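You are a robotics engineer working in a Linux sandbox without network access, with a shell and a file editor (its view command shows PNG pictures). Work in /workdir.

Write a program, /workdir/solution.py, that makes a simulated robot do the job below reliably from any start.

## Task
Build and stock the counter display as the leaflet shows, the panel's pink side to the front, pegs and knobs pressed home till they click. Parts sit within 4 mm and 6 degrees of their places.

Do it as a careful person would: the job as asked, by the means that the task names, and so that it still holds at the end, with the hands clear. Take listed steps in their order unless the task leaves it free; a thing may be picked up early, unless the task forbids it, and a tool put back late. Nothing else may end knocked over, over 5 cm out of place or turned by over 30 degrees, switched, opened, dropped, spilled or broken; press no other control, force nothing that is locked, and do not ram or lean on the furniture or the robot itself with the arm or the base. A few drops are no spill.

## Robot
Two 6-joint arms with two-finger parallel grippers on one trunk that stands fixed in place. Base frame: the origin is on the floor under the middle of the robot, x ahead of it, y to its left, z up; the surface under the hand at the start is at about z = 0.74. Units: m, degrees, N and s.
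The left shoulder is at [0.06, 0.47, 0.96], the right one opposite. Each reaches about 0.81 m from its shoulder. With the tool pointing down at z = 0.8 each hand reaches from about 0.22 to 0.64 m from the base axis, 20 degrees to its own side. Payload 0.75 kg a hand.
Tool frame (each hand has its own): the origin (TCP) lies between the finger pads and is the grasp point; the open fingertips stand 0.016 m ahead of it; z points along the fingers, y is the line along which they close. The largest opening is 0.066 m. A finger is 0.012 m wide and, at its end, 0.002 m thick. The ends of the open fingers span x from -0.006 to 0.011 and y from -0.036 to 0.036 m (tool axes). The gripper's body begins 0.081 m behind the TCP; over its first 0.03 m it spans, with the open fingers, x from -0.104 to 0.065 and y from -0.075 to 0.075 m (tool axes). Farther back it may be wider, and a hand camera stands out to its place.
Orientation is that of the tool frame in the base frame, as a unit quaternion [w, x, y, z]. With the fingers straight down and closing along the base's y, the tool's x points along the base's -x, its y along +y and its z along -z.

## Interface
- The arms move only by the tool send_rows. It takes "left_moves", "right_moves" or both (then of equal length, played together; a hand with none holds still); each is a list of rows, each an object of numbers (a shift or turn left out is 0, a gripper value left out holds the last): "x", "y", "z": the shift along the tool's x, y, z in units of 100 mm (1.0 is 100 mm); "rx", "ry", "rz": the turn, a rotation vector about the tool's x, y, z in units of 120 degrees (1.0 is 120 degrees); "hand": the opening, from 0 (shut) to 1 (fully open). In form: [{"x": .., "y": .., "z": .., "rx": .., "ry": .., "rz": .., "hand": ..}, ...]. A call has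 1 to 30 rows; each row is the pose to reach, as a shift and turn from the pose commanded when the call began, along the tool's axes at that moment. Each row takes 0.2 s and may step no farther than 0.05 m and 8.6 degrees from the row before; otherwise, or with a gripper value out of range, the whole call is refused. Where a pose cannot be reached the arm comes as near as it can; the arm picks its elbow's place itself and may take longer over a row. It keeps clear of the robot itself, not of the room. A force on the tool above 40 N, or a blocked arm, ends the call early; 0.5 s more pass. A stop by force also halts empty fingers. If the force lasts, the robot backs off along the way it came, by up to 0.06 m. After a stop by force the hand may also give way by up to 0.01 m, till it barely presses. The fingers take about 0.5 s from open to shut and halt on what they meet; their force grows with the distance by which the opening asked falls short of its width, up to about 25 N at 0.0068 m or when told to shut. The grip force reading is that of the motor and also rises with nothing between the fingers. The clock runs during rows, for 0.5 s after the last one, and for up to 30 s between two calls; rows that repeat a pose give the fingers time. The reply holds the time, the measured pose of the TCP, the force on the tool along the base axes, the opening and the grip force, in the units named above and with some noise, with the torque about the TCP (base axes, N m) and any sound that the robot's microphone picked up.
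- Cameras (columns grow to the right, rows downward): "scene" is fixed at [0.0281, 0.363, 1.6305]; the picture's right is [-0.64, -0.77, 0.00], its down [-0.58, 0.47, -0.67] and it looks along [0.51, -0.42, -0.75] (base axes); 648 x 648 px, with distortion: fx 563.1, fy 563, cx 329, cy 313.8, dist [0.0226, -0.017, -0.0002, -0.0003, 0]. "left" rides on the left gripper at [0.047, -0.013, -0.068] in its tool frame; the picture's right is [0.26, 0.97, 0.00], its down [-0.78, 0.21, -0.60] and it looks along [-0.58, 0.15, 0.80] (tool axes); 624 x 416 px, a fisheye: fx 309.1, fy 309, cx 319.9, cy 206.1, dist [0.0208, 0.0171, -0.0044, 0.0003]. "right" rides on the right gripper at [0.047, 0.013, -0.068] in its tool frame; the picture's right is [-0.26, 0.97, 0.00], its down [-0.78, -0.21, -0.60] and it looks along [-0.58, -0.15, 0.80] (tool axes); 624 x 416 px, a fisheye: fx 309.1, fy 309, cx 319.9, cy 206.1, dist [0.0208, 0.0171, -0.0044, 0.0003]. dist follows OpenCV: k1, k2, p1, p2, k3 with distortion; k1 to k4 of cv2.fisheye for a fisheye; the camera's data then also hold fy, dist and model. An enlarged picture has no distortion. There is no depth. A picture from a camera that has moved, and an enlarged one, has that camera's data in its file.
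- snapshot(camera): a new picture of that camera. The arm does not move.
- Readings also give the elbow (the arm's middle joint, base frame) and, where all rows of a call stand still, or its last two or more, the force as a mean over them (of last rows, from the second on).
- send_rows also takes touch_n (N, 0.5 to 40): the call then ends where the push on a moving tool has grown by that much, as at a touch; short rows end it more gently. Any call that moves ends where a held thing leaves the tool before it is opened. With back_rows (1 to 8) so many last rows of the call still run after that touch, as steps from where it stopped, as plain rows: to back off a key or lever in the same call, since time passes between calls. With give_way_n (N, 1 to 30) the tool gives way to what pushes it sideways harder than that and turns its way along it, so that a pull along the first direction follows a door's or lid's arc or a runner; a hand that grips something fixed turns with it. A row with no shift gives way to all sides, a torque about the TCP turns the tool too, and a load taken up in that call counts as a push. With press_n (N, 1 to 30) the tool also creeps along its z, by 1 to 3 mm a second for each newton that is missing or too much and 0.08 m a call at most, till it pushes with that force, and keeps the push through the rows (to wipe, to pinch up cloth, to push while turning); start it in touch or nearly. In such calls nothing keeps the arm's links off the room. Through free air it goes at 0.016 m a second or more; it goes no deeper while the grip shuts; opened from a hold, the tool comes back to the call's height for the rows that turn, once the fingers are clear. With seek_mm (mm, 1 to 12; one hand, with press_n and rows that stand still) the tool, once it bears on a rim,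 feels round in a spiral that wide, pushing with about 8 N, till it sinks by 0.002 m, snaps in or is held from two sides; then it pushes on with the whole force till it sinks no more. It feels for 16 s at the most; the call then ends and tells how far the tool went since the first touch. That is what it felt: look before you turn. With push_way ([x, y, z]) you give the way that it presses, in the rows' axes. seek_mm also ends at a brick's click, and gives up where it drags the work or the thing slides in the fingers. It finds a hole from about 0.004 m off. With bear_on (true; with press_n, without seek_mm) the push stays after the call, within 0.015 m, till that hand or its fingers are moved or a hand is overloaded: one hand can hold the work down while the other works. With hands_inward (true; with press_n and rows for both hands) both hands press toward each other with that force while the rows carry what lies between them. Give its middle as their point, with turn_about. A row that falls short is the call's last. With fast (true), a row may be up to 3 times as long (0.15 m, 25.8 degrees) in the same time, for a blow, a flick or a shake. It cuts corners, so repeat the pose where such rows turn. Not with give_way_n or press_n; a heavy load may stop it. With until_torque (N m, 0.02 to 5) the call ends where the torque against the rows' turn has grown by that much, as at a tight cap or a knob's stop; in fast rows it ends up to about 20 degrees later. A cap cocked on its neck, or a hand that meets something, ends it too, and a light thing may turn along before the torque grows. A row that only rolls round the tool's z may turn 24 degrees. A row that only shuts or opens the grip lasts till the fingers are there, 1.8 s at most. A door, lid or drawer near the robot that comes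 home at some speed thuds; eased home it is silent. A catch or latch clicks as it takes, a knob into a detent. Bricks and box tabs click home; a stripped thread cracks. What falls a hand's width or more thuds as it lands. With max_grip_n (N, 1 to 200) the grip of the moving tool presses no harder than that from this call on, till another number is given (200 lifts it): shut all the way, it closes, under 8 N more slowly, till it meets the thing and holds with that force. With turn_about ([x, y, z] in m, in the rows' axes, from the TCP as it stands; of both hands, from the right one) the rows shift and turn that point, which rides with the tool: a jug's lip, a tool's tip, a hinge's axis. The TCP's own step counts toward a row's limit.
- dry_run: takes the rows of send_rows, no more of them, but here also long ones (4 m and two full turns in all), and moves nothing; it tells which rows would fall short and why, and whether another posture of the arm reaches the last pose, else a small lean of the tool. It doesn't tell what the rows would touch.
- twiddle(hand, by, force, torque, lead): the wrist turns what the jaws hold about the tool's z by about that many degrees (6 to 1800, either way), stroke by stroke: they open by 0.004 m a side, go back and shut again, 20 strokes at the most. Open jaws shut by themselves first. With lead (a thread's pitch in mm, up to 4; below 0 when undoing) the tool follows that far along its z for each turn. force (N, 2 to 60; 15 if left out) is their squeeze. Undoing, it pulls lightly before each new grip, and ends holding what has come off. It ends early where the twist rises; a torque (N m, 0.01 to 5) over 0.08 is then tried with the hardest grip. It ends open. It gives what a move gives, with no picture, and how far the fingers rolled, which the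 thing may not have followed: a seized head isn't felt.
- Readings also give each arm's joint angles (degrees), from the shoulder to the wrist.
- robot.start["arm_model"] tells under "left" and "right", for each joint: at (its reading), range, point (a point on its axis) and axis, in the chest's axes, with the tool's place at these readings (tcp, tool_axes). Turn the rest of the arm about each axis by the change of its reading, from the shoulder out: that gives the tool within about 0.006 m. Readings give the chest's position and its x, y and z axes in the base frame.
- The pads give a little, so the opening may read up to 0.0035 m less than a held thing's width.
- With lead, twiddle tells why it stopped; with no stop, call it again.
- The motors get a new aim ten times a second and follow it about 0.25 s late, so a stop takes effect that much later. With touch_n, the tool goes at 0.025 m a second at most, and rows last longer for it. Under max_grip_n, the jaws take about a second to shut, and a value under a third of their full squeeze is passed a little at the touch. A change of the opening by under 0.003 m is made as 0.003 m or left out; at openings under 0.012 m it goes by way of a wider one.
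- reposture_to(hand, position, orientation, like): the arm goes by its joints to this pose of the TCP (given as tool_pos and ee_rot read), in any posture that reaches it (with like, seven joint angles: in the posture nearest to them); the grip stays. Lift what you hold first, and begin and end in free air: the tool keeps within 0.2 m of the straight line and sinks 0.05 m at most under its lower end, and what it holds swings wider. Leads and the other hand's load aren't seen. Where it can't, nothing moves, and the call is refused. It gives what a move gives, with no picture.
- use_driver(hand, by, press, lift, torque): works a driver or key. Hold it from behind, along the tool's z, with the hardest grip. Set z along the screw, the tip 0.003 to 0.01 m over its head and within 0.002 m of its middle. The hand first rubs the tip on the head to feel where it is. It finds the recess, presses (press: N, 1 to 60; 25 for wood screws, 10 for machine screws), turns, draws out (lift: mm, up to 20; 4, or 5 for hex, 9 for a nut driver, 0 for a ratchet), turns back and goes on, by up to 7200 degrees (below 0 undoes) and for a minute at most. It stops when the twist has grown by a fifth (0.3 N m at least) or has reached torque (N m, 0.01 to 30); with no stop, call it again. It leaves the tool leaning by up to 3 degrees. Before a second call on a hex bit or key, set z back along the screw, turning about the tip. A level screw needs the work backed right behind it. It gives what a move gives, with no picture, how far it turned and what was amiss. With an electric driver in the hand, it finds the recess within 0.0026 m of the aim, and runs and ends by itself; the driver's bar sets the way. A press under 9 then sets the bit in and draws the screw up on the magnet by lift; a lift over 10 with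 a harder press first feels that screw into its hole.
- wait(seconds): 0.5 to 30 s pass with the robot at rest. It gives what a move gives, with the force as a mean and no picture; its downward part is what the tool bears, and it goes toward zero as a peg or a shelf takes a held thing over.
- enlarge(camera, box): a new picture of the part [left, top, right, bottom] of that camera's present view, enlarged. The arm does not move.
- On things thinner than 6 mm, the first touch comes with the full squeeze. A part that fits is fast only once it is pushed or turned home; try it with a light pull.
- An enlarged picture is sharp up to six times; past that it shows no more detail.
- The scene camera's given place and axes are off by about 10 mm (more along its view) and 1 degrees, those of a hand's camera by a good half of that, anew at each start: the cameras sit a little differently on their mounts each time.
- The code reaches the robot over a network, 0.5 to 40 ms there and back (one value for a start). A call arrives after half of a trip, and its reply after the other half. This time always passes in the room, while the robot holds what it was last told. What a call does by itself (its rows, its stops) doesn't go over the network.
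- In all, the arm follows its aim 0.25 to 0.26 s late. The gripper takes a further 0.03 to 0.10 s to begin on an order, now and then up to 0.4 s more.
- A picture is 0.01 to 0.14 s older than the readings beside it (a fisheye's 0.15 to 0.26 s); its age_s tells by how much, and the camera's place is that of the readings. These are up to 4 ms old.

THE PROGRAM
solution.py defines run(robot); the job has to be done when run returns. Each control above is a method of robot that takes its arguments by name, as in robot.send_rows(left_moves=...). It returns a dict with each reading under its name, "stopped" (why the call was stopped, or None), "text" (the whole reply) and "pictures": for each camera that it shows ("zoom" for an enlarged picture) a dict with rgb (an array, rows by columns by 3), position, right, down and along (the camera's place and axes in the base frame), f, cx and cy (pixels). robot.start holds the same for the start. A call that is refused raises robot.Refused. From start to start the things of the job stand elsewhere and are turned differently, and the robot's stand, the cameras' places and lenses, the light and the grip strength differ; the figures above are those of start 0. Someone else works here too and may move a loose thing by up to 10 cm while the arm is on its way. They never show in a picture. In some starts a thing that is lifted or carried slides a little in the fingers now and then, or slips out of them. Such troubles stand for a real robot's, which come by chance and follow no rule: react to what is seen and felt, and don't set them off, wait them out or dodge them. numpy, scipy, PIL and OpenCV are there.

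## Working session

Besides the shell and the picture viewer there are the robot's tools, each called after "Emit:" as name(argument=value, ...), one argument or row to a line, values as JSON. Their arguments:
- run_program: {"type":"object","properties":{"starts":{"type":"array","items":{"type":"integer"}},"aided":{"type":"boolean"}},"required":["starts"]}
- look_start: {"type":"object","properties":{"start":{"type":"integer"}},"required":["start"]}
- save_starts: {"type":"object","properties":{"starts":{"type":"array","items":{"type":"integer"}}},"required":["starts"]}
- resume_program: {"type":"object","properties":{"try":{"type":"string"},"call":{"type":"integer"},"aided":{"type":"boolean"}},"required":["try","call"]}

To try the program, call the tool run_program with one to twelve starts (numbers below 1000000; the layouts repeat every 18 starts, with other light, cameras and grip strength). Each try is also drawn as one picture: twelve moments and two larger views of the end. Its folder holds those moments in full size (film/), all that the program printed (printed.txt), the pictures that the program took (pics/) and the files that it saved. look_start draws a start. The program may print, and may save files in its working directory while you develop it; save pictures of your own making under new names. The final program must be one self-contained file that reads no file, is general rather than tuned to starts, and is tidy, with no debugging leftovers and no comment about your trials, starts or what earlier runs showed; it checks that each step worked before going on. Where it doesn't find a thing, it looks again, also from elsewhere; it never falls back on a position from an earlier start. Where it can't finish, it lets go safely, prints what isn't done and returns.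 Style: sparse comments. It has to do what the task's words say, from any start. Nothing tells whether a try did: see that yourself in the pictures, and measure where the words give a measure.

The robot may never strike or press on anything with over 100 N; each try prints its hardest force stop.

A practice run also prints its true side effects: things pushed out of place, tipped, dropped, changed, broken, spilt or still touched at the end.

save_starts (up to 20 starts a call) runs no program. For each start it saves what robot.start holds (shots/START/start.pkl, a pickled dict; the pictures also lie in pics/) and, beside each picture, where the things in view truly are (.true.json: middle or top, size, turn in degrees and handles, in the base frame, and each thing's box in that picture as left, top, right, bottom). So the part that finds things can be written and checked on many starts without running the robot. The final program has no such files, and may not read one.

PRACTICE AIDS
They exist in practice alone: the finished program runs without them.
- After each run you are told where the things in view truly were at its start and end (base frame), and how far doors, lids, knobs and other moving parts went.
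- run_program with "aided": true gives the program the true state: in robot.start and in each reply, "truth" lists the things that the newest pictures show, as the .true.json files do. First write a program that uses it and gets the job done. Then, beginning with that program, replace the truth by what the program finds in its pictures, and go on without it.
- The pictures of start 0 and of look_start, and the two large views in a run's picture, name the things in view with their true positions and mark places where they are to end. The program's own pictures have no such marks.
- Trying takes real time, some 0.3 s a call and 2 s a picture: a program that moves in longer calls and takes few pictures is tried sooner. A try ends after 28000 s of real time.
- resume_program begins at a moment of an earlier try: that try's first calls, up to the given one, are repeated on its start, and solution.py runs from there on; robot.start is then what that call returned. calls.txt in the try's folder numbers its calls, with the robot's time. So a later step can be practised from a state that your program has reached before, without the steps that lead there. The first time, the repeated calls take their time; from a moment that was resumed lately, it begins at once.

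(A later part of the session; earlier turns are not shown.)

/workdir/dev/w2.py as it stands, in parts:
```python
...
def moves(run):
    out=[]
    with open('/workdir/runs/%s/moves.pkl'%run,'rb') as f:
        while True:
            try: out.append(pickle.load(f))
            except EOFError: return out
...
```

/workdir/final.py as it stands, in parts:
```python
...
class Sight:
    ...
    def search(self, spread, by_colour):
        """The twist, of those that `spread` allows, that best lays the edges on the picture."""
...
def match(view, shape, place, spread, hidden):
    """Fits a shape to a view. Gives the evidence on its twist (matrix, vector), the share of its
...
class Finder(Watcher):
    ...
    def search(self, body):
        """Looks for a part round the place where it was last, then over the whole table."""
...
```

```bash
cd /workdir && sed -n 30,68p runs/095_start135/log.txt | cut -c1-260; sed -n 95,120p runs/095_start135/log.txt | cut -c1-260
```

```text
#27 send_rows {'right_moves': 18} [0.2704, -0.45, 1.0706] F[1.8, -1.7, -0.2] w0.0661 g0.0
CHECKPOINT survey 27
STEP p t=55.5 15:12:49
GRASP panel left [-11.7 3.1 -11.2] z [0.40 0.53 -0.75] x [0.88 -0.00 0.47] -9.71
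#28 send_rows {'left_moves': 25} [0.7132, 0.2361, 0.9068] F[-3.3, 2.0, -1.7] w0.05 g0.1
#29 snapshot {'camera': 'left'} 
   see 0029_000_l panel 0.99 314 [1.8 -0.4 1.1][-0.2 0.2 0.0]
#30 send_rows {'left_moves': 6} [0.7262, 0.2241, 0.8923] F[-27.9, 8.7, -0.2] w0.05 g0.0
#31 send_rows {'left_moves': 2} [0.7235, 0.2248, 0.8867] F[-13.3, 4.8, 2.8] w0.05 g0.0
#32 send_rows {'left_moves': 2} [0.7248, 0.2245, 0.8886] F[-27.6, 8.6, -1.2] w0.05 g0.1
#33 snapshot {'camera': 'left'} 
   see 0033_001_l panel 0.99 320 [-0.1 -0.0 0.1][-0.1 0.0 -0.0]
#34 send_rows {'left_moves': 7} [0.7383, 0.2158, 0.8753] F[-29.5, 9.8, 0.2] w0.05 g0.1
  > at panel [0.4 -0.7 -0.9][-0.1 -0.0 -0.1] [18 62 32 16 45 107]
#35 send_rows {'left_moves': 1} [0.7368, 0.2158, 0.8753] F[-17.5, 5.2, -0.1] w0.0119 g33.0
#36 send_rows {'left_moves': 1} [0.7363, 0.2157, 0.8758] F[13.8, -5.0, -5.0] w0.0115 g32.9
  > pull 2.4 0.0 [-0.6 -0.1 0.5] 0.0115 [14 -5 -5]
#37 send_rows {'left_moves': 1} [0.7361, 0.2156, 0.8762] F[36.5, -11.8, -4.5] w0.0112 g33.1
  > pull 3.0 0.0 [-0.8 -0.3 0.9] 0.0112 [36 -12 -4]
#38 send_rows {'left_moves': 1} [0.7361, 0.2155, 0.8765] F[34.4, -10.9, -6.4] w0.0112 g32.7
  > pull 3.8 0.0 [-0.8 -0.3 1.2] 0.0112 [34 -11 -6]
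#39 send_rows {'left_moves': 1} [0.7358, 0.2144, 0.8769] F[-10.4, 3.8, 0.7] w0.0109 g33.0 stops so far: 1, the hardest at 40 N stopped in row 1 (left hand): the force on the tool passed its limit at 40 N (the readings are from after the stop); the commanded po
  > pull 4.5 0.0 [-1.1 -1.4 1.6] 0.0109 [-10 4 1]
#40 send_rows {'left_moves': 1} [0.7363, 0.2132, 0.8798] F[21.8, -8.4, -5.9] w0.0109 g32.7 stops so far: 1, the hardest at 40 N
  > pull 5.2 0.0 [-0.5 -2.7 4.6] 0.0109 [22 -8 -6]
#41 send_rows {'left_moves': 1} [0.7361, 0.2132, 0.88] F[15.1, -6.0, -7.7] w0.0109 g32.5 stops so far: 1, the hardest at 40 N
  > pull 4.8 0.0 [-0.7 -2.8 4.9] 0.0109 [15 -6 -8]
#42 send_rows {'left_moves': 1} [0.7363, 0.2132, 0.884] F[33.9, -11.2, -4.9] w0.0109 g32.9 stops so far: 1, the hardest at 40 N
  > pull 5.6 0.0 [-0.5 -2.8 8.9] 0.0109 [34 -11 -5]
#43 send_rows {'left_moves': 1} [0.733, 0.2143, 0.8832] F[2.5, -3.5, -10.0] w0.0101 g33.1 stops so far: 1, the hardest at 40 N
  > pull 4.6 1.0 [-4.1 -1.8 8.0] 0.0101 [2 -4 -10]
#44 send_rows {'left_moves': 1} [0.7328, 0.2143, 0.8836] F[18.8, -7.2, -6.9] w0.0098 g33.4 stops so far: 1, the hardest at 40 N
  > pull 5.9 1.0 [-4.3 -1.8 8.4] 0.0098 [19 -7 -7]
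#45 send_rows {'left_moves': 1} [0.732, 0.2134, 0.883] F[-11.7, 3.6, -1.0] w0.0098 g33.0 stops so far: 2, the hardest at 40 N stopped in row 1 (left hand): the force on the tool passed its limit at 40 N (the readings are from after the stop); the commanded pos
  > pull 6.6 1.0 [-5.2 -2.8 7.8] 0.0098 [-12 4 -1]
#46 send_rows {'left_moves': 1} [0.7427, 0.2196, 0.9046] F[8.0, -2.1, 0.7] w0.0 g25.8 stops so far: 2, the hardest at 40 N stopped in row 1 (left hand): the held thing left the tool; the commanded pose is now the measured one
  > pull 7.8 0.0 [6.4 3.8 29.8] 0.0 [8 -2 1]
the panel is not where it was
#47 reposture_to {'hand': 'right'} [0.2703, -0.4495, 1.0715] F[0.8, -1.3, 0.4] w0.0661 g0.0 stops so far: 2, the hardest at 40 N
GRASP panel left [-11.9 9.0 -11.5] z [0.40 0.49 -0.78] x [0.88 0.02 0.47] -9.72
#68 send_rows {'left_moves': 12} [0.7122, 0.2337, 0.9066] F[15.7, -3.6, 1.8] w0.0497 g0.0 stops so far: 2, the hardest at 40 N
#69 snapshot {'camera': 'left'} 
   see 0069_005_l panel 0.99 311 [-0.3 0.4 0.2][0.4 0.1 0.1]
#70 send_rows {'left_moves': 6} [0.724, 0.2226, 0.8919] F[-23.0, 6.0, 1.0] w0.0497 g0.1 stops so far: 2, the hardest at 40 N
#71 snapshot {'camera': 'left'} 
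   see 0071_006_l panel 0.99 327 [0.2 -0.4 -0.1][-0.1 -0.0 -0.0]
#72 send_rows {'left_moves': 7} [0.7371, 0.214, 0.8744] F[-29.3, 8.9, 0.7] w0.0497 g0.1 stops so far: 2, the hardest at 40 N
  > at panel [0.3 0.4 -0.4][-0.2 0.2 -0.2] [18 62 34 17 43 106]
#73 send_rows {'left_moves': 1} [0.7369, 0.2139, 0.8744] F[-8.0, 2.7, 1.4] w0.0123 g33.0 stops so far: 2, the hardest at 40 N
#74 send_rows {'left_moves': 1} [0.7359, 0.2139, 0.875] F[10.9, -4.2, -6.0] w0.0119 g33.2 stops so far: 2, the hardest at 40 N
  > pull 2.4 0.0 [-1.2 -0.1 0.5] 0.0119 [11 -4 -6]
#75 send_rows {'left_moves': 1} [0.7364, 0.212, 0.879] F[31.0, -10.4, -4.0] w0.0112 g33.2 stops so far: 2, the hardest at 40 N
  > pull 3.0 0.0 [-0.6 -2.0 4.6] 0.0112 [31 -10 -4]
#76 send_rows {'left_moves': 1} [0.7341, 0.2129, 0.8768] F[-1.2, -0.7, -7.4] w0.0105 g33.1 stops so far: 2, the hardest at 40 N
  > pull 2.1 0.0 [-3.1 -1.2 2.3] 0.0105 [-1 -1 -7]
#77 send_rows {'left_moves': 1} [0.7353, 0.2124, 0.8797] F[11.7, -3.3, -6.9] w0.0105 g32.8 stops so far: 2, the hardest at 40 N
  > pull 4.0 0.0 [-1.8 -1.7 5.3] 0.0105 [12 -3 -7]
#78 send_rows {'left_moves': 1} [0.7354, 0.2122, 0.8802] F[6.9, -3.4, -8.2] w0.0109 g32.8 stops so far: 2, the hardest at 40 N
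  > pull 3.6 0.0 [-1.7 -1.9 5.8] 0.0109 [7 -3 -8]
#79 send_rows {'left_moves': 1} [0.7344, 0.2128, 0.8769] F[24.2, -5.6, 5.0] w0.0105 g33.0 stops so far: 3, the hardest at 40 N stopped in row 1 (left hand): the force on the tool passed its limit at 40 N (the readings are from after the stop); the commanded po
  > pull 4.2 0.0 [-2.6 -1.2 2.5] 0.0105 [24 -6 5]
#80 send_rows {'left_moves': 1} [0.7415, 0.2135, 0.8945] F[17.3, -5.1, 1.9] w0.0 g25.4 stops so far: 3, the hardest at 40 N stopped in row 1 (left hand): the held thing left the tool; the commanded pose is now the measured one
  > pull 6.6 0.0 [5.0 -0.4 20.5] 0.0 [17 -5 2]
the panel is not where it was
#81 reposture_to {'hand': 'right'} [0.2707, -0.4605, 1.0686] F[0.0, -1.0, -0.3] w0.0661 g0.2 stops so far: 3, the hardest at 40 N stopped (left hand): the held thing left the tool; the commanded pose is now the measured one
```

```bash
cd /workdir && cat > /tmp/mvs.py <<'E'
import sys,pickle,glob,re,numpy as np
sys.path.insert(0,'/workdir/dev')
def load(f):
    out=[]
    with open(f,'rb') as h:
        while True:
            try: out.append(pickle.load(h))
            except EOFError: return out
for run in sys.argv[1:]:
  d=glob.glob('/workdir/runs/'+run)[0]
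  log={int(l[1:].split()[0]):l for l in open(d+'/log.txt') if re.match(r'#\d+ ',l)}
  last=None
  for n,side,fs,q0,c0,cmds,q1,w,r,loadname,drift,stick in load(d+'/moves.pkl'):
    if fs[0]=='draw_out' and loadname=='panel':
        if last!=n-1: print('--',run)
        last=n;l=log.get(n,'')
        print(n,'cmd-q0',np.round(np.degrees(cmds[-1]-q0),1),'moved',np.round(np.degrees(q1-q0),1),re.search(r'F\[[^]]*\] w\S+',l).group(0),'STOP' if 'stopped' in l else '')
E
python3 /tmp/mvs.py 089_start134 089_start135; grep -n "def play" -A8 src/05_arm.py; grep -n "def give" -A8 src/05_arm.py; grep -n "def rest" -A8 src/05_arm.py; grep -n "TRIES" src/*.py
```

```text
-- 089_start134
317 cmd-q0 [-0.2 -3.6 -0.9  0.3  0.2 -0.4] moved [-0.   0.2 -0.6  0.1  0.7 -0.7] F[10.0, -3.5, -7.7] w0.0125 
318 cmd-q0 [-0.2 -3.8 -1.   0.2 -0.3  0.5] moved [ 0.   0.  -0.3  0.2  0.2 -0.3] F[29.4, -9.9, -6.1] w0.0122 
319 cmd-q0 [-0.3 -3.9 -1.   0.   0.2  0.9] moved [ 0.  -0.2  0.3 -0.1 -0.2  0.4] F[35.0, -10.0, -7.1] w0.0122 
320 cmd-q0 [-0.4 -4.  -1.   0.2  0.1  0.4] moved [-0.  -0.  -0.1  0.   0.4  0.2] F[15.8, -4.6, -8.3] w0.0122 
321 cmd-q0 [-0.4 -4.1 -1.1  0.3 -0.9  0.2] moved [ 0.   0.2 -0.5 -0.2  0.3  0.3] F[2.5, -1.0, -9.0] w0.0122 
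322 cmd-q0 [-0.5 -4.3 -1.1  0.4 -0.  -0.2] moved [-0.  -0.  -0.2  0.   0.1 -0.1] F[18.1, -6.3, -10.2] w0.0122 
323 cmd-q0 [-0.6 -4.4 -1.1  1.1  0.7 -0.8] moved [-0.1 -0.1  0.1  0.7  0.4 -0.8] F[14.1, -5.3, -10.5] w0.0118 
324 cmd-q0 [-0.4 -4.5 -1.2 -0.5 -0.6  1. ] moved [ 0.1 -0.3  0.7 -0.2 -0.5  0. ] F[14.2, -3.4, 1.7] w0.0115 STOP
325 cmd-q0 [-0.4 -4.6 -1.2 -0.3 -1.   0.9] moved [ 0.  -0.2  0.9  0.1 -1.5  0.3] F[9.0, -2.5, 1.4] w0.0118 STOP
326 cmd-q0 [-0.3 -5.1 -1.3 -0.4 -0.2  0.5] moved [ 0.2  0.4 -1.2 -1.   0.8  1.2] F[10.8, -2.8, -10.8] w0.0118 
327 cmd-q0 [-0.8 -5.2 -1.3  2.2  1.6 -2.3] moved [-0.2  0.2 -1.2  1.4  2.1 -1.7] F[10.4, -4.3, -12.1] w0.0112 
328 cmd-q0 [-1.  -5.3 -1.3  1.9  2.5 -2.3] moved [-0.4  0.3 -1.2  1.4  3.  -1.7] F[13.8, -4.8, -13.0] w0.0099 
329 cmd-q0 [-0.5 -5.2 -1.4 -0.5 -0.8  0.7] moved [-0.4 -0.9 -3.1 -0.5  0.6  1.4] F[11.4, -2.7, 1.8] w0.0 STOP
-- 089_start134
349 cmd-q0 [-0.2 -3.9 -0.7  0.5 -0.  -0.1] moved [-0.1  0.1 -0.3  0.6  0.3 -0.8] F[13.1, -4.8, -8.1] w0.0125 
350 cmd-q0 [-0.2 -4.  -0.7 -0.3  0.   0.9] moved [-0.   0.1 -0.3  0.   0.6  0.1] F[6.2, -2.4, -9.1] w0.0122 
351 cmd-q0 [-0.2 -4.2 -0.8 -0.3 -0.6  0.8] moved [ 0.1 -0.1 -0.4 -0.7  0.4  0.6] F[12.1, -3.9, -8.8] w0.0122 
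352 cmd-q0 [-0.3 -4.2 -0.8  0.9 -0.5  0.1] moved [-0.1 -0.2  0.2  0.8 -0.1 -0.7] F[33.4, -9.9, -7.1] w0.0122 
353 cmd-q0 [-0.4 -4.3 -0.8  0.3  0.3  0.4] moved [-0.   0.1 -0.4  0.1  0.9 -0.1] F[23.8, -8.0, -9.9] w0.0118 
354 cmd-q0 [-0.4 -4.3 -0.8  0.4 -0.   0.2] moved [-0.  -0.2  0.4  0.3  0.  -0.2] F[18.6, -7.1, -10.4] w0.0115 
355 cmd-q0 [-0.2 -4.5 -0.9 -0.7 -1.9  1.3] moved [ 0.1 -0.5  1.4  0.  -1.6 -0.1] F[14.8, -3.1, 3.6] w0.0115 STOP
356 cmd-q0 [-0.2 -4.7 -1.  -0.6 -1.5  1.3] moved [ 0.1  0.1 -0.2 -0.7 -0.6  0.9] F[33.7, -10.0, -7.6] w0.0118 
357 cmd-q0 [-0.5 -5.1 -1.   1.2  0.6 -0.8] moved [-0.1  0.2 -0.6  0.4  0.9 -0.4] F[15.8, -6.4, -11.6] w0.0115 
358 cmd-q0 [-0.3 -5.2 -1.  -0.2 -1.3  0.8] moved [-0.1 -1.8 -0.1 -0.5 -1.2  0.8] F[8.8, -2.5, 1.9] w0.0 STOP
-- 089_start134
386 cmd-q0 [-0.2 -3.6 -1.2  0.1  0.4  0.1] moved [-0.  -0.1  0.2  0.3  0.2 -0.7] F[24.3, -8.2, -7.3] w0.0125 
387 cmd-q0 [-0.2 -3.7 -1.2 -0.1 -0.6  1. ] moved [ 0.  -0.1  0.1 -0.1 -0.1  0. ] F[12.9, -3.6, -7.4] w0.0122 
388 cmd-q0 [-0.2 -3.9 -1.3 -0.  -0.8  0.9] moved [ 0.1  0.  -0.5 -0.6 -0.   0.5] F[18.3, -6.8, -7.0] w0.0125 
389 cmd-q0 [-0.4 -3.9 -1.2  0.7  0.6  0.2] moved [-0.  -0.1 -0.2  0.4  0.6  0. ] F[3.7, -1.8, -10.0] w0.0122 
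390 cmd-q0 [-0.5 -4.  -1.3  0.3  0.3  0.1] moved [-0.   0.1 -0.3  0.1  0.5 -0. ] F[5.4, -3.1, -10.3] w0.0118 
391 cmd-q0 [-0.4 -4.2 -1.3  0.3 -0.6  0.1] moved [ 0.   0.1 -0.6  0.   0.4 -0. ] F[4.6, -2.1, -9.7] w0.0122 
392 cmd-q0 [-0.9 -4.4 -1.3  2.1  2.3 -2.1] moved [-0.3  0.  -1.2  1.7  3.1 -2.3] F[2.4, -3.4, -10.1] w0.0106 
393 cmd-q0 [-1.  -4.3 -1.3  1.7  2.5 -1.6] moved [-0.4 -0.4 -0.2  1.4  2.5 -1.9] F[4.4, -2.5, -9.9] w0.0093 
394 cmd-q0 [-0.9 -4.1 -1.3  1.3  2.  -1.3] moved [-0.3 -0.2 -0.5  0.7  2.  -1.1] F[17.3, -6.7, -7.5] w0.0086 
395 cmd-q0 [-0.8 -4.1 -1.2  1.4  2.6 -1.9] moved [-0.3  0.1 -1.3  0.8  3.  -1.6] F[0.9, -2.0, -9.2] w0.0077 
396 cmd-q0 [-0.7 -4.4 -1.3  1.1  1.8 -1.2] moved [-0.4 -0.9 -0.1  0.8  1.4 -1.1] F[10.2, -2.7, -7.1] w0.0048 
397 cmd-q0 [-0.2 -4.  -1.2 -0.7  1.   0.9] moved [-0.  -0.6  0.  -0.7  0.6  0.6] F[7.5, -2.2, -8.5] w0.0045 
398 cmd-q0 [ 0.  -4.1 -1.3  0.1  0.3  0.4] moved [-0.  -0.8 -0.3 -0.1  0.3  0.2] F[20.8, -4.7, -5.4] w0.0045 
399 cmd-q0 [ 0.2 -3.7 -1.2 -0.5  0.8  1. ] moved [ 0.2 -0.3 -0.2 -0.9  0.5  1.1] F[10.0, -3.5, -8.4] w0.0045 
-- 089_start135
302 cmd-q0 [-0.2 -3.7 -0.7  0.1  0.  -0.1] moved [ 0.  -0.2  0.3 -0.   0.2 -0.6] F[-6.8, 1.4, -7.6] w0.0112 
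303 cmd-q0 [-0.3 -3.8 -0.8  0.2 -0.8  0.6] moved [ 0.  -0.2  0.4  0.1 -0.4 -0.1] F[29.9, -9.7, -5.3] w0.0112 
304 cmd-q0 [-0.3 -3.9 -0.8  0.1 -0.5  0.7] moved [ 0.  -0.1  0.3  0.  -0.2 -0. ] F[34.1, -10.7, -4.5] w0.0112 
305 cmd-q0 [-0.3 -4.1 -0.9  0.1 -0.8  0.7] moved [ 0.  -0.1  0.4  0.1 -0.2 -0.5] F[26.6, -7.2, 5.7] w0.0109 STOP
306 cmd-q0 [-0.2 -4.4 -1.   0.  -1.2  1.1] moved [ 0.1 -0.  -0.7 -0.2  0.1  0.9] F[-9.4, 1.9, -8.7] w0.0112 
307 cmd-q0 [-0.7 -4.3 -0.9  1.2  1.5 -1.4] moved [-0.2 -0.1 -0.6  1.2  2.2 -1.4] F[6.2, -4.6, -8.8] w0.0101 
308 cmd-q0 [-0.7 -4.3 -0.9  0.8  1.  -1.1] moved [-0.2  0.2 -1.1  0.4  2.2 -0.7] F[-8.0, -0.2, -9.9] w0.0091 
309 cmd-q0 [-0.9 -4.2 -0.9  1.1  1.3 -1.6] moved [-0.3 -0.2 -0.   1.   1.5 -1.4] F[0.0, -2.3, -9.5] w0.0084 
310 cmd-q0 [-0.7 -4.2 -0.9  0.3  0.5 -0.7] moved [-0.   0.1 -0.4  0.   0.7 -0.1] F[7.5, -5.1, -8.5] w0.0084 
311 cmd-q0 [-0.5 -4.3 -0.9 -0.2 -1.2  0.5] moved [-0.  -0.1 -0.5 -0.2 -0.1  0.2] F[15.4, -6.8, -5.2] w0.0088 
312 cmd-q0 [-0.8 -4.4 -0.9  1.4  2.5 -2.3] moved [-0.4 -0.1 -0.5  1.4  2.9 -2.1] F[6.1, -2.9, -8.3] w0.0073 
313 cmd-q0 [-0.6 -4.4 -0.9  0.3  1.2 -1.2] moved [-0.2 -0.2 -0.9  0.1  1.9 -0.8] F[-4.6, -0.1, -8.0] w0.007 
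314 cmd-q0 [-0.5 -4.5 -0.9  0.3  1.2 -0.8] moved [-0.3  0.  -1.1 -0.   1.6 -0.1] F[15.3, -4.1, -7.5] w0.0046 
315 cmd-q0 [-0.2 -4.5 -1.  -0.   0.5 -0.1] moved [ 0.  -0.4 -0.9 -0.3  1.   0.3] F[-0.7, 0.4, -8.5] w0.0042 
316 cmd-q0 [-0.  -4.4 -0.9 -0.1  0.4  0.4] moved [-0.   0.  -1.7 -0.3  1.4  0.7] F[-1.5, 0.2, -8.0] w0.0042 
317 cmd-q0 [ 0.2 -4.3 -0.9 -0.3  0.4  0.4] moved [ 0.1  0.2 -2.4 -0.6  1.9  1. ] F[-3.5, 1.4, -7.7] w0.0042 
129:    def play(self, q):
130-        return FRICTION + self.stick + LOAD_FRICTION * abs(self.weight(q))
131-
132-    def rest(self, q):
133-        """The command under which the joints stay at q without leaning on their friction."""
134-        return q - SAG * self.weight(q) + self.drift
135-
136-    def give(self, q, force):
137-        """What the command has to add for the tool to push with a force, and a torque if one follows it."""
136:    def give(self, q, force):
137-        """What the command has to add for the tool to push with a force, and a torque if one follows it."""
138-        return self.jacobian(q)[:len(force)].T @ force / STIFFNESS
139-
140-    def guess_command(self):
141-        """Takes the commanded pose to be what the motors' torques tell."""
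142-        self.command, self.calls = self.flange(self.rest(self.joints) - self.give(self.joints, self.wrench)), np.inf
143-
144-    def hand_beads(self, width):
132:    def rest(self, q):
133-        """The command under which the joints stay at q without leaning on their friction."""
134-        return q - SAG * self.weight(q) + self.drift
135-
136-    def give(self, q, force):
137-        """What the command has to add for the tool to push with a force, and a torque if one follows it."""
138-        return self.jacobian(q)[:len(force)].T @ force / STIFFNESS
139-
140-    def guess_command(self):
src/12_build.py:5:TRIES = 8
src/12_build.py:395:        for attempt in range(TRIES):
src/12_build.py:405:        raise Trouble(f"given up after {TRIES} tries")
```

```bash
cd /workdir && cat runs/090_start145/printed.txt; ls runs/090_start145 runs/090_start145/pics | tail -60 | tr '\n' ' '; grep -n "left the tool" runs/090_start145/calls.txt | head -3; head -c 1500 runs/090_start145/calls.txt; grep -n "def fetch" -A50 src/11_mating.py src/09_handling.py src/12_build.py | cut -d- -f3- | head -80
```

```text
the panel is not where it was
not found: panel
not found: panel
not found: panel
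not found: panel
not found: panel
not found: panel
not found: panel
Stopped (given up after 8 tries). Not done: panel, peg 1, peg 2, peg 3, peg 4, red card, yellow card, blue card, purple card, header, left knob, right knob, black tub, orange tub, green tub, last look, drawing back
884_left.json 884_left.png 886_left.json 886_left.png 888_left.json 888_left.png 891_left.json 891_left.png 894_left.json 894_left.png 897_right.json 897_right.png 899_right.json 899_right.png 901_right.json 901_right.png 903_right.json 903_right.png 906_right.json 906_right.png 911_left.json 911_left.png 913_left.json 913_left.png 915_left.json 915_left.png 917_left.json 917_left.png 919_left.json 919_left.png 922_right.json 922_right.png 924_right.json 924_right.png 926_right.json 926_right.png 928_right.json 928_right.png 932_right.json 932_right.png 936_left.json 936_left.png 938_left.json 938_left.png 940_left.json 940_left.png 942_left.json 942_left.png 945_left.json 945_left.png 949_right.json 949_right.png 951_right.json 951_right.png 953_right.json 953_right.png 956_right.json 956_right.png 959_right.json 959_right.png 1 1.2 s reposture_to
2 4.1 s send_rows
3 4.9 s reposture_to
4 9.4 s send_rows
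5 9.5 s snapshot
6 12.4 s send_rows
7 12.4 s snapshot
8 16.6 s send_rows
9 16.6 s snapshot
10 19.2 s send_rows
11 19.2 s snapshot
12 22.7 s send_rows
13 25.9 s send_rows
14 25.9 s snapshot
15 30.3 s send_rows
16 34.1 s send_rows
17 34.1 s snapshot
18 37.0 s send_rows
19 37.1 s snapshot
20 41.4 s send_rows
21 41.4 s snapshot
22 44.0 s send_rows
23 44.0 s snapshot
24 47.6 s send_rows
25 50.8 s send_rows
26 50.9 s snapshot
27 55.9 s send_rows
28 75.7 s send_rows
29 75.8 s enlarge
30 75.8 s enlarge
31 75.8 s enlarge
32 75.9 s enlarge
33 95.7 s send_rows
34 100.1 s send_rows
35 100.2 s enlarge
36 100.2 s enlarge
37 107.9 s send_rows
38 118.2 s send_rows
39 118.3 s enlarge
40 122.3 s send_rows
41 122.4 s enlarge
42 127.5 s send_rows
43 129.2 s send_rows
44 129.2 s enlarge
45 148.7 s send_rows
46 151.0 s send_rows
47 151.1 s enlarge
48 152.9 s send_rows
49 152.9 s enlarge
50 154.9 s send_rows
51 156.2 s send_rows
52 157.5 s send_rows
53 158.9 s send_rows
54 160.8 s send_rows
55 161.6 s reposture_to
56 169.4 s send_rows
57 172.4 s send_rows
58 174.3 s send_rows
59 175.5 s send_rows
60 176.6 s send_rows
61 177.7 s send_rows
62 178.7 s send_rows
63 180.8 s send_rows
64 193.3 s send_rows
65 193.3 s enlarge
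66 195.2 s send_rows
67 195.2 s enlarge
68 197.3 s send_rows
69 198.6 s send_rows
70 199.9 s send_rows
71 201.2 s send_rows
72 203.4 s send_rows
73 204.2 s reposture_to
74 209.7 s send_rows
75 211.4 s send_rsrc/11_mating.py:110:    def fetch(self, fit, grasps, bonus, opening, thickness, lift, gap, doubt, radius=None, gropes=()):
        """Takes a part up in a way that suits its place, unless it is in a hand already."""
        part, arm = fit.part, self.holder(fit.part)
        if not arm:
            lift = (fit.gaps().min() - gap) * fit.forward if fit.engaged() else lift * Z
            arm, grasp, _ = self.choose_with_room(part, grasps, bonus, opening, lift, *fit.span(gap))
            self.approach(arm, part, grasp, opening, doubt, radius)
            self.clasp(arm, part, grasp, thickness, gropes=gropes)
            self.lift(arm, lift)
        return arm

    def shake(self, arm, shift, twist):
        """Allows for the load having moved in the fingers."""
        self.check_hold(arm)
        doubt = variances((shift, 0.3 * shift, shift), (0.6 * twist, twist, 0.4 * twist))
        arm.load.loosen(doubt, arm.tool.pose @ pose(TIP))

    def find_in_hand(self, arm, shots):
        """Measures how the load sits in the fingers, in which it may have slid or swung. Returns the share
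        and the number of the edge points that bear this out."""
        part, tool, before = arm.load, arm.tool.pose, self.belief.save()
        down = -Z + tool[2, 1] * tool[:3, 1]
        best, state = (0.0, 0.0), before
        changes = [(0, 0, 1.5, 2), (0, 0, 4, 10)] + [(slid, 0, 5, 6) for slid in (10, -10, 20, 30, 40, 50)]
        changes += [(0, rolled, 2, 8) for rolled in (-44, -22, 22, 44) if part.kind == "knob"]
        for slid, rolled, shift, twist in changes:
            part.local = inv(tool) @ shifted(part.pose, slid * MM * down)
            part.local[:3, :3] = spin(1, rolled * DEG) @ part.local[:3, :3]
            if part.shape.distance(apply(inv(part.local), TIP[None] - 0.008 * Z))[0] < 0.012:
                self.shake(arm, shift, twist)
                good, share = self.review(part, shots, 0.45)
                if share > 0.5 and good * share > 1.04 * best[0] * best[1]:
                    best, state = (share, good), self.belief.save()
            self.belief.restore(before)
        self.belief.restore(state)
        return best

    def disturb(self, arm, fit, shift, twist):
        """Allows for the load and its hosts having touched."""
        self.shake(arm, shift, twist)
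        fit.rock(self.base)

    def track(self, arm, shot):
        """Studies the load, and tries whether it has slid where it fits badly."""
        before = self.belief.save()
        found, after = self.study(shot, arm.load, 0.45), self.belief.save()
        if found and found[0] < 0.6:
            self.belief.restore(before)
            better = self.find_in_hand(arm, [shot])
            print("  > tracked", fmt(found, 2), fmt(better, 2))
            if better[0] > found[0] + 0.2 and better[1] > max(1.3 * found[1], 60):

src/12_build.py:301:    def fetch_round(self, fit):
        """Takes a tub or a knob up, first turning it over if no grasp suits both it and its place."""
        part, (grasps, opening, thickness) = fit.part, round_hold(fit.part)
        for _ in range(4):
            self.orient(part)
            with contextlib.suppress(NoHold):
                bonus = steepness(part, grasps)
                return self.fetch(fit, grasps, bonus, opening, thickness, 0.045, 0.03, variances(2, 0), 0.04)
            self.set_aside(part)
        raise Trouble(f"the {part.name} can't be brought the right way up")

    def cap_post(self, knob):
        fit = self.fit_of(knob)
        arm = self.fetch_round(fit)
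        self.present(arm, fit, 0.02, from_height(0.1), 0.12, 0.24)
        self.enter(arm, fit, 0.8 * MM)
        self.press(arm, fit, 30)
        if not fit.clicked:
            raise Trouble("the knob does not click")
        self.leave(arm, fit)

    def place_tub(self, tub):
        fit = self.fit_of(tub)
        arm = self.fetch_round(fit)
        self.present(arm, fit, 0.02, from_height(0.5, -self.base.pose[:3, 1]), 0.14, 0.28)
        self.enter(arm, fit, 0.9 * MM)
        self.drive(arm, fit, (1, 3), 3 * MM)
        self.leave(arm, fit)
```

```bash
cd /workdir && ls runs | grep "^09[1-4]"; for d in runs/091_*; do ls $d $d/pics | tr '\n' ' '; cat $d/printed.txt | cut -c1-400 | head -40; done; grep -n "> taken" runs/089_start*/log.txt | cut -c1-250 | head -30
```

```text
091_start145
092_start145
093_start145
094_start134
runs/091_start145: calls.txt film film.png my_left.png my_scene.png pics printed.txt solution.py  runs/091_start145/pics: 288_left.json 288_left.png 289_scene.json 289_scene.png 291_left.json 291_left.png 293_left.json 293_left.png 295_left.json 295_left.png t: 577.2
left_tool_pos: [0.701, 0.235, 1.0088]
left_ee_rot: [0.361, 0.644, 0.674, -0.024]
left_wrist_force: [5.2, -1.6, 6.1]
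left_torque: [0.2, 0.3, -0.08]
left_grip_width: 0.0
left_grasp_force: 17.5
left_joint angles: [13.9, 51.3, 0.0, 28.2, 24.3, 65.3, -76.8]
left_elbow: [0.323, 0.4049, 1.1011]
right_tool_pos: [0.2727, -0.4603, 1.0695]
right_ee_rot: [0.048, -0.023, 0.998, -0.026]
right_wrist_force: [-0.4, -0.2, 0.5]
right_torque: [-0.02, -0.05, 0.0]
right_grip_width: 0.066
right_grasp_force: 0.0
right_joint angles: [5.8, -31.3, 0.0, 117.3, -3.3, 88.8, 3.0]
right_elbow: [-0.0441, -0.4812, 1.2469]
left joints allow a turn about the tool's z of: [90.0, -250.0]
chest position: [-0.0001, 0.0, 0.9601]
chest axes: [[1.0, 0.0, 0.0], [0.0, 1.0, 0.0], [0.0, 0.0, 1.0]]
stopped in row 6 (left hand): the held thing left the tool; the commanded pose is now the measured one
[{'name': 'pink peg panel', 'centre': [0.712, 0.27, 0.792], 'size': [0.273, 0.132, 0.005], 'yaw': -57.0, 'tilt': 16, 'foot_top_z': [0.753, 0.831]}]
[{'name': 'pink peg panel', 'centre': [0.722, 0.27, 0.787], 'size': [0.273, 0.132, 0.005], 'yaw': -59.0, 'tilt': 20, 'foot_top_z': [0.74, 0.833]}]
0.0 [0.701, 0.235, 1.0068] None
[{'centre': [0.729, 0.271, 0.784], 'yaw': -61.0, 'tilt': 20, 'foot_top_z': [0.74, 0.829]}]
0.0 [0.7014, 0.2349, 1.0059] None
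[{'centre': [0.729, 0.271, 0.784], 'yaw': -61.0, 'tilt': 20, 'foot_top_z': [0.74, 0.829]}]
0.0 [0.7013, 0.2351, 1.0053] None
[{'centre': [0.729, 0.271, 0.784], 'yaw': -61.0, 'tilt': 20, 'foot_top_z': [0.74, 0.829]}]
runs/089_start128/log.txt:765:  > taken panel aside [393.5 198.7 0.2 408.6 199.9 0.2] gaps [-149.7 -141.6] sd [7.64 8.03 7.46] tilt [26.7 -1.0 3.5]
runs/089_start128/log.txt:1735:  > taken header aside [312.3 191.7 2.7 337.6 194.3 2.8] gaps [-169.5 -160.3] sd [5.80 4.10 7.72] tilt [13.4 -1.3 5.6]
runs/089_start129/log.txt:517:  > taken panel aside [367.8 195.8 0.3 402.1 197.1 0.3] gaps [-158.4 -150.4] sd [7.61 7.98 7.40] tilt [27.1 0.0 7.5]
runs/089_start129/log.txt:1483:  > taken header aside [287.8 197.3 0.9 327.7 199.1 1.1] gaps [-166.6 -164.8] sd [5.72 3.97 7.73] tilt [12.4 0.5 8.4]
runs/089_start130/log.txt:534:  > taken panel aside [383.1 191.3 -1.2 390.4 191.9 -1.3] gaps [-158.4 -150.0] sd [7.52 8.05 7.50] tilt [26.0 -1.4 1.9]
runs/089_start130/log.txt:1511:  > taken header aside [309.6 192.0 1.1 325.2 193.3 1.1] gaps [-165.6 -160.7] sd [6.24 4.68 8.70] tilt [14.0 -0.6 3.4]
runs/089_start131/log.txt:441:  > taken panel aside [392.1 197.5 -1.2 416.1 199.2 -1.3] gaps [-153.8 -141.0] sd [7.63 8.06 7.31] tilt [28.1 -1.4 5.6]
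runs/089_start131/log.txt:1487:  > taken header aside [309.5 197.7 -0.9 340.9 199.8 -1.0] gaps [-162.1 -161.1] sd [5.73 4.02 7.81] tilt [11.9 0.5 6.6]
runs/089_start132/log.txt:516:  > taken panel aside [377.1 199.6 0.2 421.2 200.5 0.2] gaps [-155.3 -145.2] sd [7.60 8.01 7.35] tilt [27.4 0.1 9.6]
runs/089_start132/log.txt:1631:  > taken header aside [297.3 199.7 0.2 344.4 201.0 0.3] gaps [-163.5 -163.7] sd [5.96 4.02 8.62] tilt [12.3 1.1 9.9]
runs/089_start133/log.txt:438:  > taken panel aside [393.1 195.2 -1.5 411.9 196.9 -1.6] gaps [-154.8 -144.8] sd [7.71 7.97 7.34] tilt [28.9 -1.1 4.4]
runs/089_start133/log.txt:1483:  > taken header aside [318.0 188.0 -0.0 350.0 191.6 0.0] gaps [-170.5 -157.4] sd [6.85 4.64 8.17] tilt [17.2 -1.7 7.2]
runs/089_start134/log.txt:671:  > taken panel aside [400.5 186.7 -0.5 417.4 188.4 -0.6] gaps [-156.5 -144.2] sd [7.75 7.98 7.26] tilt [29.8 -1.6 4.2]
runs/089_start134/log.txt:1696:  > taken header aside [321.7 184.3 -1.8 347.9 187.1 -1.9] gaps [-161.1 -156.3] sd [6.28 4.37 8.58] tilt [16.2 -0.2 5.6]
runs/089_start135/log.txt:536:  > taken panel aside [386.7 193.5 -1.3 399.3 194.6 -1.4] gaps [-151.4 -143.3] sd [7.60 7.97 7.45] tilt [27.0 -1.0 3.0]
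runs/089_start135/log.txt:1726:  > taken header aside [312.0 189.3 -1.4 339.8 192.4 -1.5] gaps [-166.9 -157.1] sd [5.72 4.07 7.64] tilt [14.7 -1.3 6.1]
runs/089_start136/log.txt:496:  > taken panel aside [387.1 187.9 -2.8 396.5 189.1 -2.8] gaps [-156.5 -142.5] sd [7.63 8.08 7.30] tilt [27.9 -2.4 2.7]
runs/089_start136/log.txt:1470:  > taken header aside [309.3 186.2 -0.9 321.9 187.4 -1.0] gaps [-163.6 -160.0] sd [6.36 4.20 8.31] tilt [13.5 -0.4 2.8]
runs/089_start137/log.txt:454:  > taken panel aside [377.0 194.4 -1.1 411.9 195.8 -1.2] gaps [-157.5 -147.0] sd [7.60 7.99 7.35] tilt [27.9 -0.4 7.8]
runs/089_start137/log.txt:1437:  > taken header aside [299.9 195.1 0.1 334.6 196.4 0.0] gaps [-167.8 -164.0] sd [5.96 4.17 7.75] tilt [12.4 -0.0 7.4]
runs/089_start138/log.txt:513:  > taken panel aside [389.0 196.7 -1.2 402.7 197.8 -1.2] gaps [-150.8 -143.6] sd [7.60 7.99 7.43] tilt [27.5 -0.8 3.2]
runs/089_start138/log.txt:1493:  > taken header aside [309.4 192.9 -0.1 332.4 195.0 -0.1] gaps [-161.6 -156.0] sd [6.24 4.54 8.41] tilt [14.2 -0.6 5.0]
runs/089_start139/log.txt:529:  > taken panel aside [383.8 187.0 -1.3 398.8 188.1 -1.4] gaps [-158.7 -146.1] sd [7.59 8.11 7.35] tilt [26.9 -1.8 3.7]
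runs/089_start139/log.txt:1568:  > taken header aside [299.2 190.5 0.2 329.6 192.9 0.2] gaps [-167.2 -164.2] sd [5.56 3.92 7.75] tilt [11.2 -0.0 6.5]
```

```bash
cd /workdir && cat runs/092_start145/printed.txt | cut -c1-300 | head -30; cat runs/093_start145/printed.txt | cut -c1-300 | head -30; ls runs/092_start145 runs/093_start145 runs/092_start145/pics runs/093_start145/pics | tr '\n' ' '; sed -n 528,560p runs/089_start139/log.txt | cut -c1-220; sed -n 270,292p runs/090_start145/calls.txt
```

```text
t: 575.6
left_tool_pos: [0.7185, 0.2325, 0.9335]
left_ee_rot: [0.352, 0.642, 0.681, -0.027]
left_wrist_force: [-3.4, 0.9, -9.5]
left_torque: [-0.19, -0.24, 0.15]
left_grip_width: 0.0043
left_grasp_force: 33.3
left_joint angles: [13.8, 58.6, 0.0, 28.1, 25.1, 59.8, -79.0]
left_elbow: [0.339, 0.4009, 1.0661]
right_tool_pos: [0.2727, -0.4603, 1.0695]
right_ee_rot: [0.048, -0.023, 0.998, -0.026]
right_wrist_force: [-0.4, -0.1, 0.4]
right_torque: [-0.02, -0.06, 0.0]
right_grip_width: 0.066
right_grasp_force: 0.0
right_joint angles: [5.8, -31.3, 0.0, 117.3, -3.3, 88.8, 3.0]
right_elbow: [-0.0441, -0.4812, 1.2469]
left joints allow a turn about the tool's z of: [90.0, -250.0]
chest position: [-0.0001, 0.0, 0.9601]
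chest axes: [[1.0, 0.0, 0.0], [0.0, 1.0, 0.0], [0.0, 0.0, 1.0]]
[{'name': 'pink peg panel', 'centre': [0.754, 0.208, 0.86], 'size': [0.273, 0.132, 0.005], 'yaw': -82.0, 'tilt': 115, 'foot_top_z': [0.796, 0.923]}]
[{'name': 'pink peg panel', 'centre': [0.754, 0.208, 0.86], 'size': [0.273, 0.132, 0.005], 'yaw': -82.0, 'tilt': 116, 'foot_top_z': [0.796, 0.924]}]
0.0043 [0.7185, 0.2321, 0.9355] None
[{'centre': [0.754, 0.207, 0.862], 'yaw': -82.0, 'tilt': 116, 'foot_top_z': [0.798, 0.926]}]
0.0043 [0.7188, 0.2318, 0.937] None
[{'centre': [0.755, 0.207, 0.864], 'yaw': -82.0, 'tilt': 116, 'foot_top_z': [0.8, 0.927]}]
0.0043 [0.7189, 0.2318, 0.9384] None
[{'centre': [0.755, 0.207, 0.865], 'yaw': -82.0, 'tilt': 116, 'foot_top_z': [0.802, 0.928]}]
575.6 0.0043 [0.7259 0.2278 0.9196] None [[[0.754, 0.208, 0.86], -82.0, 115, [0.796, 0.923]]]
577.0 0.0043 [0.7247 0.2269 0.9345] None [[[0.753, 0.207, 0.875], -82.0, 116, [0.812, 0.938]]]
578.3 0.0043 [0.7219 0.2275 0.9395] None [[[0.751, 0.208, 0.88], -82.0, 116, [0.817, 0.944]]]
580.2 0.0 [0.7207 0.2269 0.9555] stopped in row 4 (left hand): the held thing left the tool; the commanded pose is now the measured one [[[0.638, 0.233, 0.77], -90.0, 155, [0.74, 0.8]]]
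runs/092_start145: calls.txt film film.png my_left.png my_scene.png pics printed.txt solution.py  runs/092_start145/pics: 287_left.json 287_left.png 288_scene.json 288_scene.png 290_left.json 290_left.png 292_left.json 292_left.png 294_left.json 294_left.png  runs/093_start145: calls.txt film film.png pics printed.txt solution.py  runs/093_start145/pics: 288_left.json 288_left.png 290_left.json 290_left.png 292_left.json 292_left.png 294_left.json 294_left.png   > pull 7.2 11.0 [-20.7 3.8 48.5] 0.0043 [-4 -0 -8]
  > taken panel aside [383.8 187.0 -1.3 398.8 188.1 -1.4] gaps [-158.7 -146.1] sd [7.59 8.11 7.35] tilt [26.9 -1.8 3.7]
#292 send_rows {'left_moves': 19} [0.6892, 0.2367, 0.9529] F[31.4, -8.0, 0.0] w0.0043 g32.6 stops so far: 1, the hardest at 40 N
#293 reposture_to {'hand': 'left'} [0.6883, 0.2366, 0.9529] F[-7.6, 2.2, -5.0] w0.0043 g33.3 stops so far: 1, the hardest at 40 N
#294 send_rows {'left_moves': 19} [0.3927, 0.0377, 1.1194] F[7.2, -5.7, 2.7] w0.0043 g32.9 stops so far: 1, the hardest at 40 N
#295 reposture_to {'hand': 'right'} [0.2764, -0.4501, 1.0707] F[0.6, 1.0, 0.1] w0.066 g0.1 stops so far: 1, the hardest at 40 N
#296 send_rows {'right_moves': 25} [0.2789, -0.0299, 1.0389] F[0.8, 5.3, 0.5] w0.066 g0.1 stops so far: 1, the hardest at 40 N
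#297 snapshot {'camera': 'right'} 
   see 0297_052_r base 0.99 146 [3.1 -1.6 -1.2][-0.1 -0.1 0.2]
   see 0297_052_r post 0.94 81 [-0.2 1.6 -1.3][-0.1 0.0 -0.2]
   see 0297_052_r post 0.98 222 [0.5 -1.5 -0.5][0.1 0.2 -0.2]
#298 snapshot {'camera': 'left'} 
   see 0297_052_r panel 0.96 358 [2.0 0.8 -7.2][0.5 3.0 1.0]
   see 0298_053_l panel 0.78 127 [-0.1 0.2 0.0][-0.3 0.1 -0.5]
   see 0297_052_r panel 0.97 349 [2.0 0.8 -7.2][0.5 3.0 1.0]
   see 0298_053_l panel 0.77 126 [-0.4 0.2 -0.1][-0.4 0.0 -0.5]
   see 0297_052_r panel 0.97 358 [1.9 0.8 2.8][0.5 3.0 1.0]
   see 0298_053_l panel 0.78 129 [-0.2 -0.0 0.2][-0.4 0.1 -0.5]
   see 0297_052_r panel 0.96 356 [2.0 0.8 -17.2][0.5 3.0 1.0]
   see 0298_053_l panel 0.77 124 [-0.2 0.4 -0.1][-0.3 0.1 -0.5]
  > regarded panel aside [0.8 6.7 -0.0 4.9 7.3 -0.0] gaps [24.5 9.0] sd [1.37 1.00 0.77] tilt [0.4 3.3 0.9]
#299 send_rows {'left_moves': 5} [0.3921, 0.0375, 1.1097] F[17.4, -18.7, 8.8] w0.0043 g32.5 stops so far: 1, the hardest at 40 N
#300 send_rows {'right_moves': 30} [0.2526, -0.0404, 1.2068] F[-11.3, -11.4, -7.1] w0.066 g0.0 stops so far: 1, the hardest at 40 N
#301 send_rows {'right_moves': 26} [0.5048, -0.1179, 1.0391] F[-15.8, -5.2, -3.7] w0.066 g0.0 stops so far: 1, the hardest at 40 N
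  > across [-0.86 -0.24 0.45] [0.65 -0.60 0.47]
#302 enlarge {'camera': 'right', 'box': [256, 0, 360, 104]} 
   see 0302_054_r post 0.80 292 [-3.8 -0.9 2.0][0.1 0.2 0.0]
   see 0302_054_r post out of sight
   see 0302_054_r base out of sight
   see 0302_054_r panel 0.79 95 [0.5 -0.0 0.5][-0.0 0.1 0.0]
#303 enlarge {'camera': 'right', 'box': [268, 237, 372, 341]} 
   see 0303_055_r post out of sight
   see 0303_055_r post 0.79 146 [0.1 1.5 0.2][0.0 0.1 -0.4]
270 643.7 s send_rows
271 644.6 s send_rows
272 644.7 s snapshot
273 647.8 s send_rows
274 647.9 s snapshot
275 652.9 s send_rows
276 652.9 s snapshot
277 656.5 s send_rows
278 656.6 s snapshot
279 660.1 s send_rows
280 660.9 s reposture_to
281 665.1 s send_rows
282 665.1 s snapshot
283 670.1 s send_rows
284 673.9 s send_rows
285 673.9 s snapshot
286 676.9 s send_rows
287 676.9 s snapshot
288 681.0 s send_rows
289 681.1 s snapshot
290 684.5 s send_rows
291 684.5 s snapshot
292 688.1 s send_rows
```

```bash
cd /workdir && cp final.py solution.py && md5sum solution.py
```

```text
c33ee5cdb989e4f03935f70b903191c0  solution.py
```

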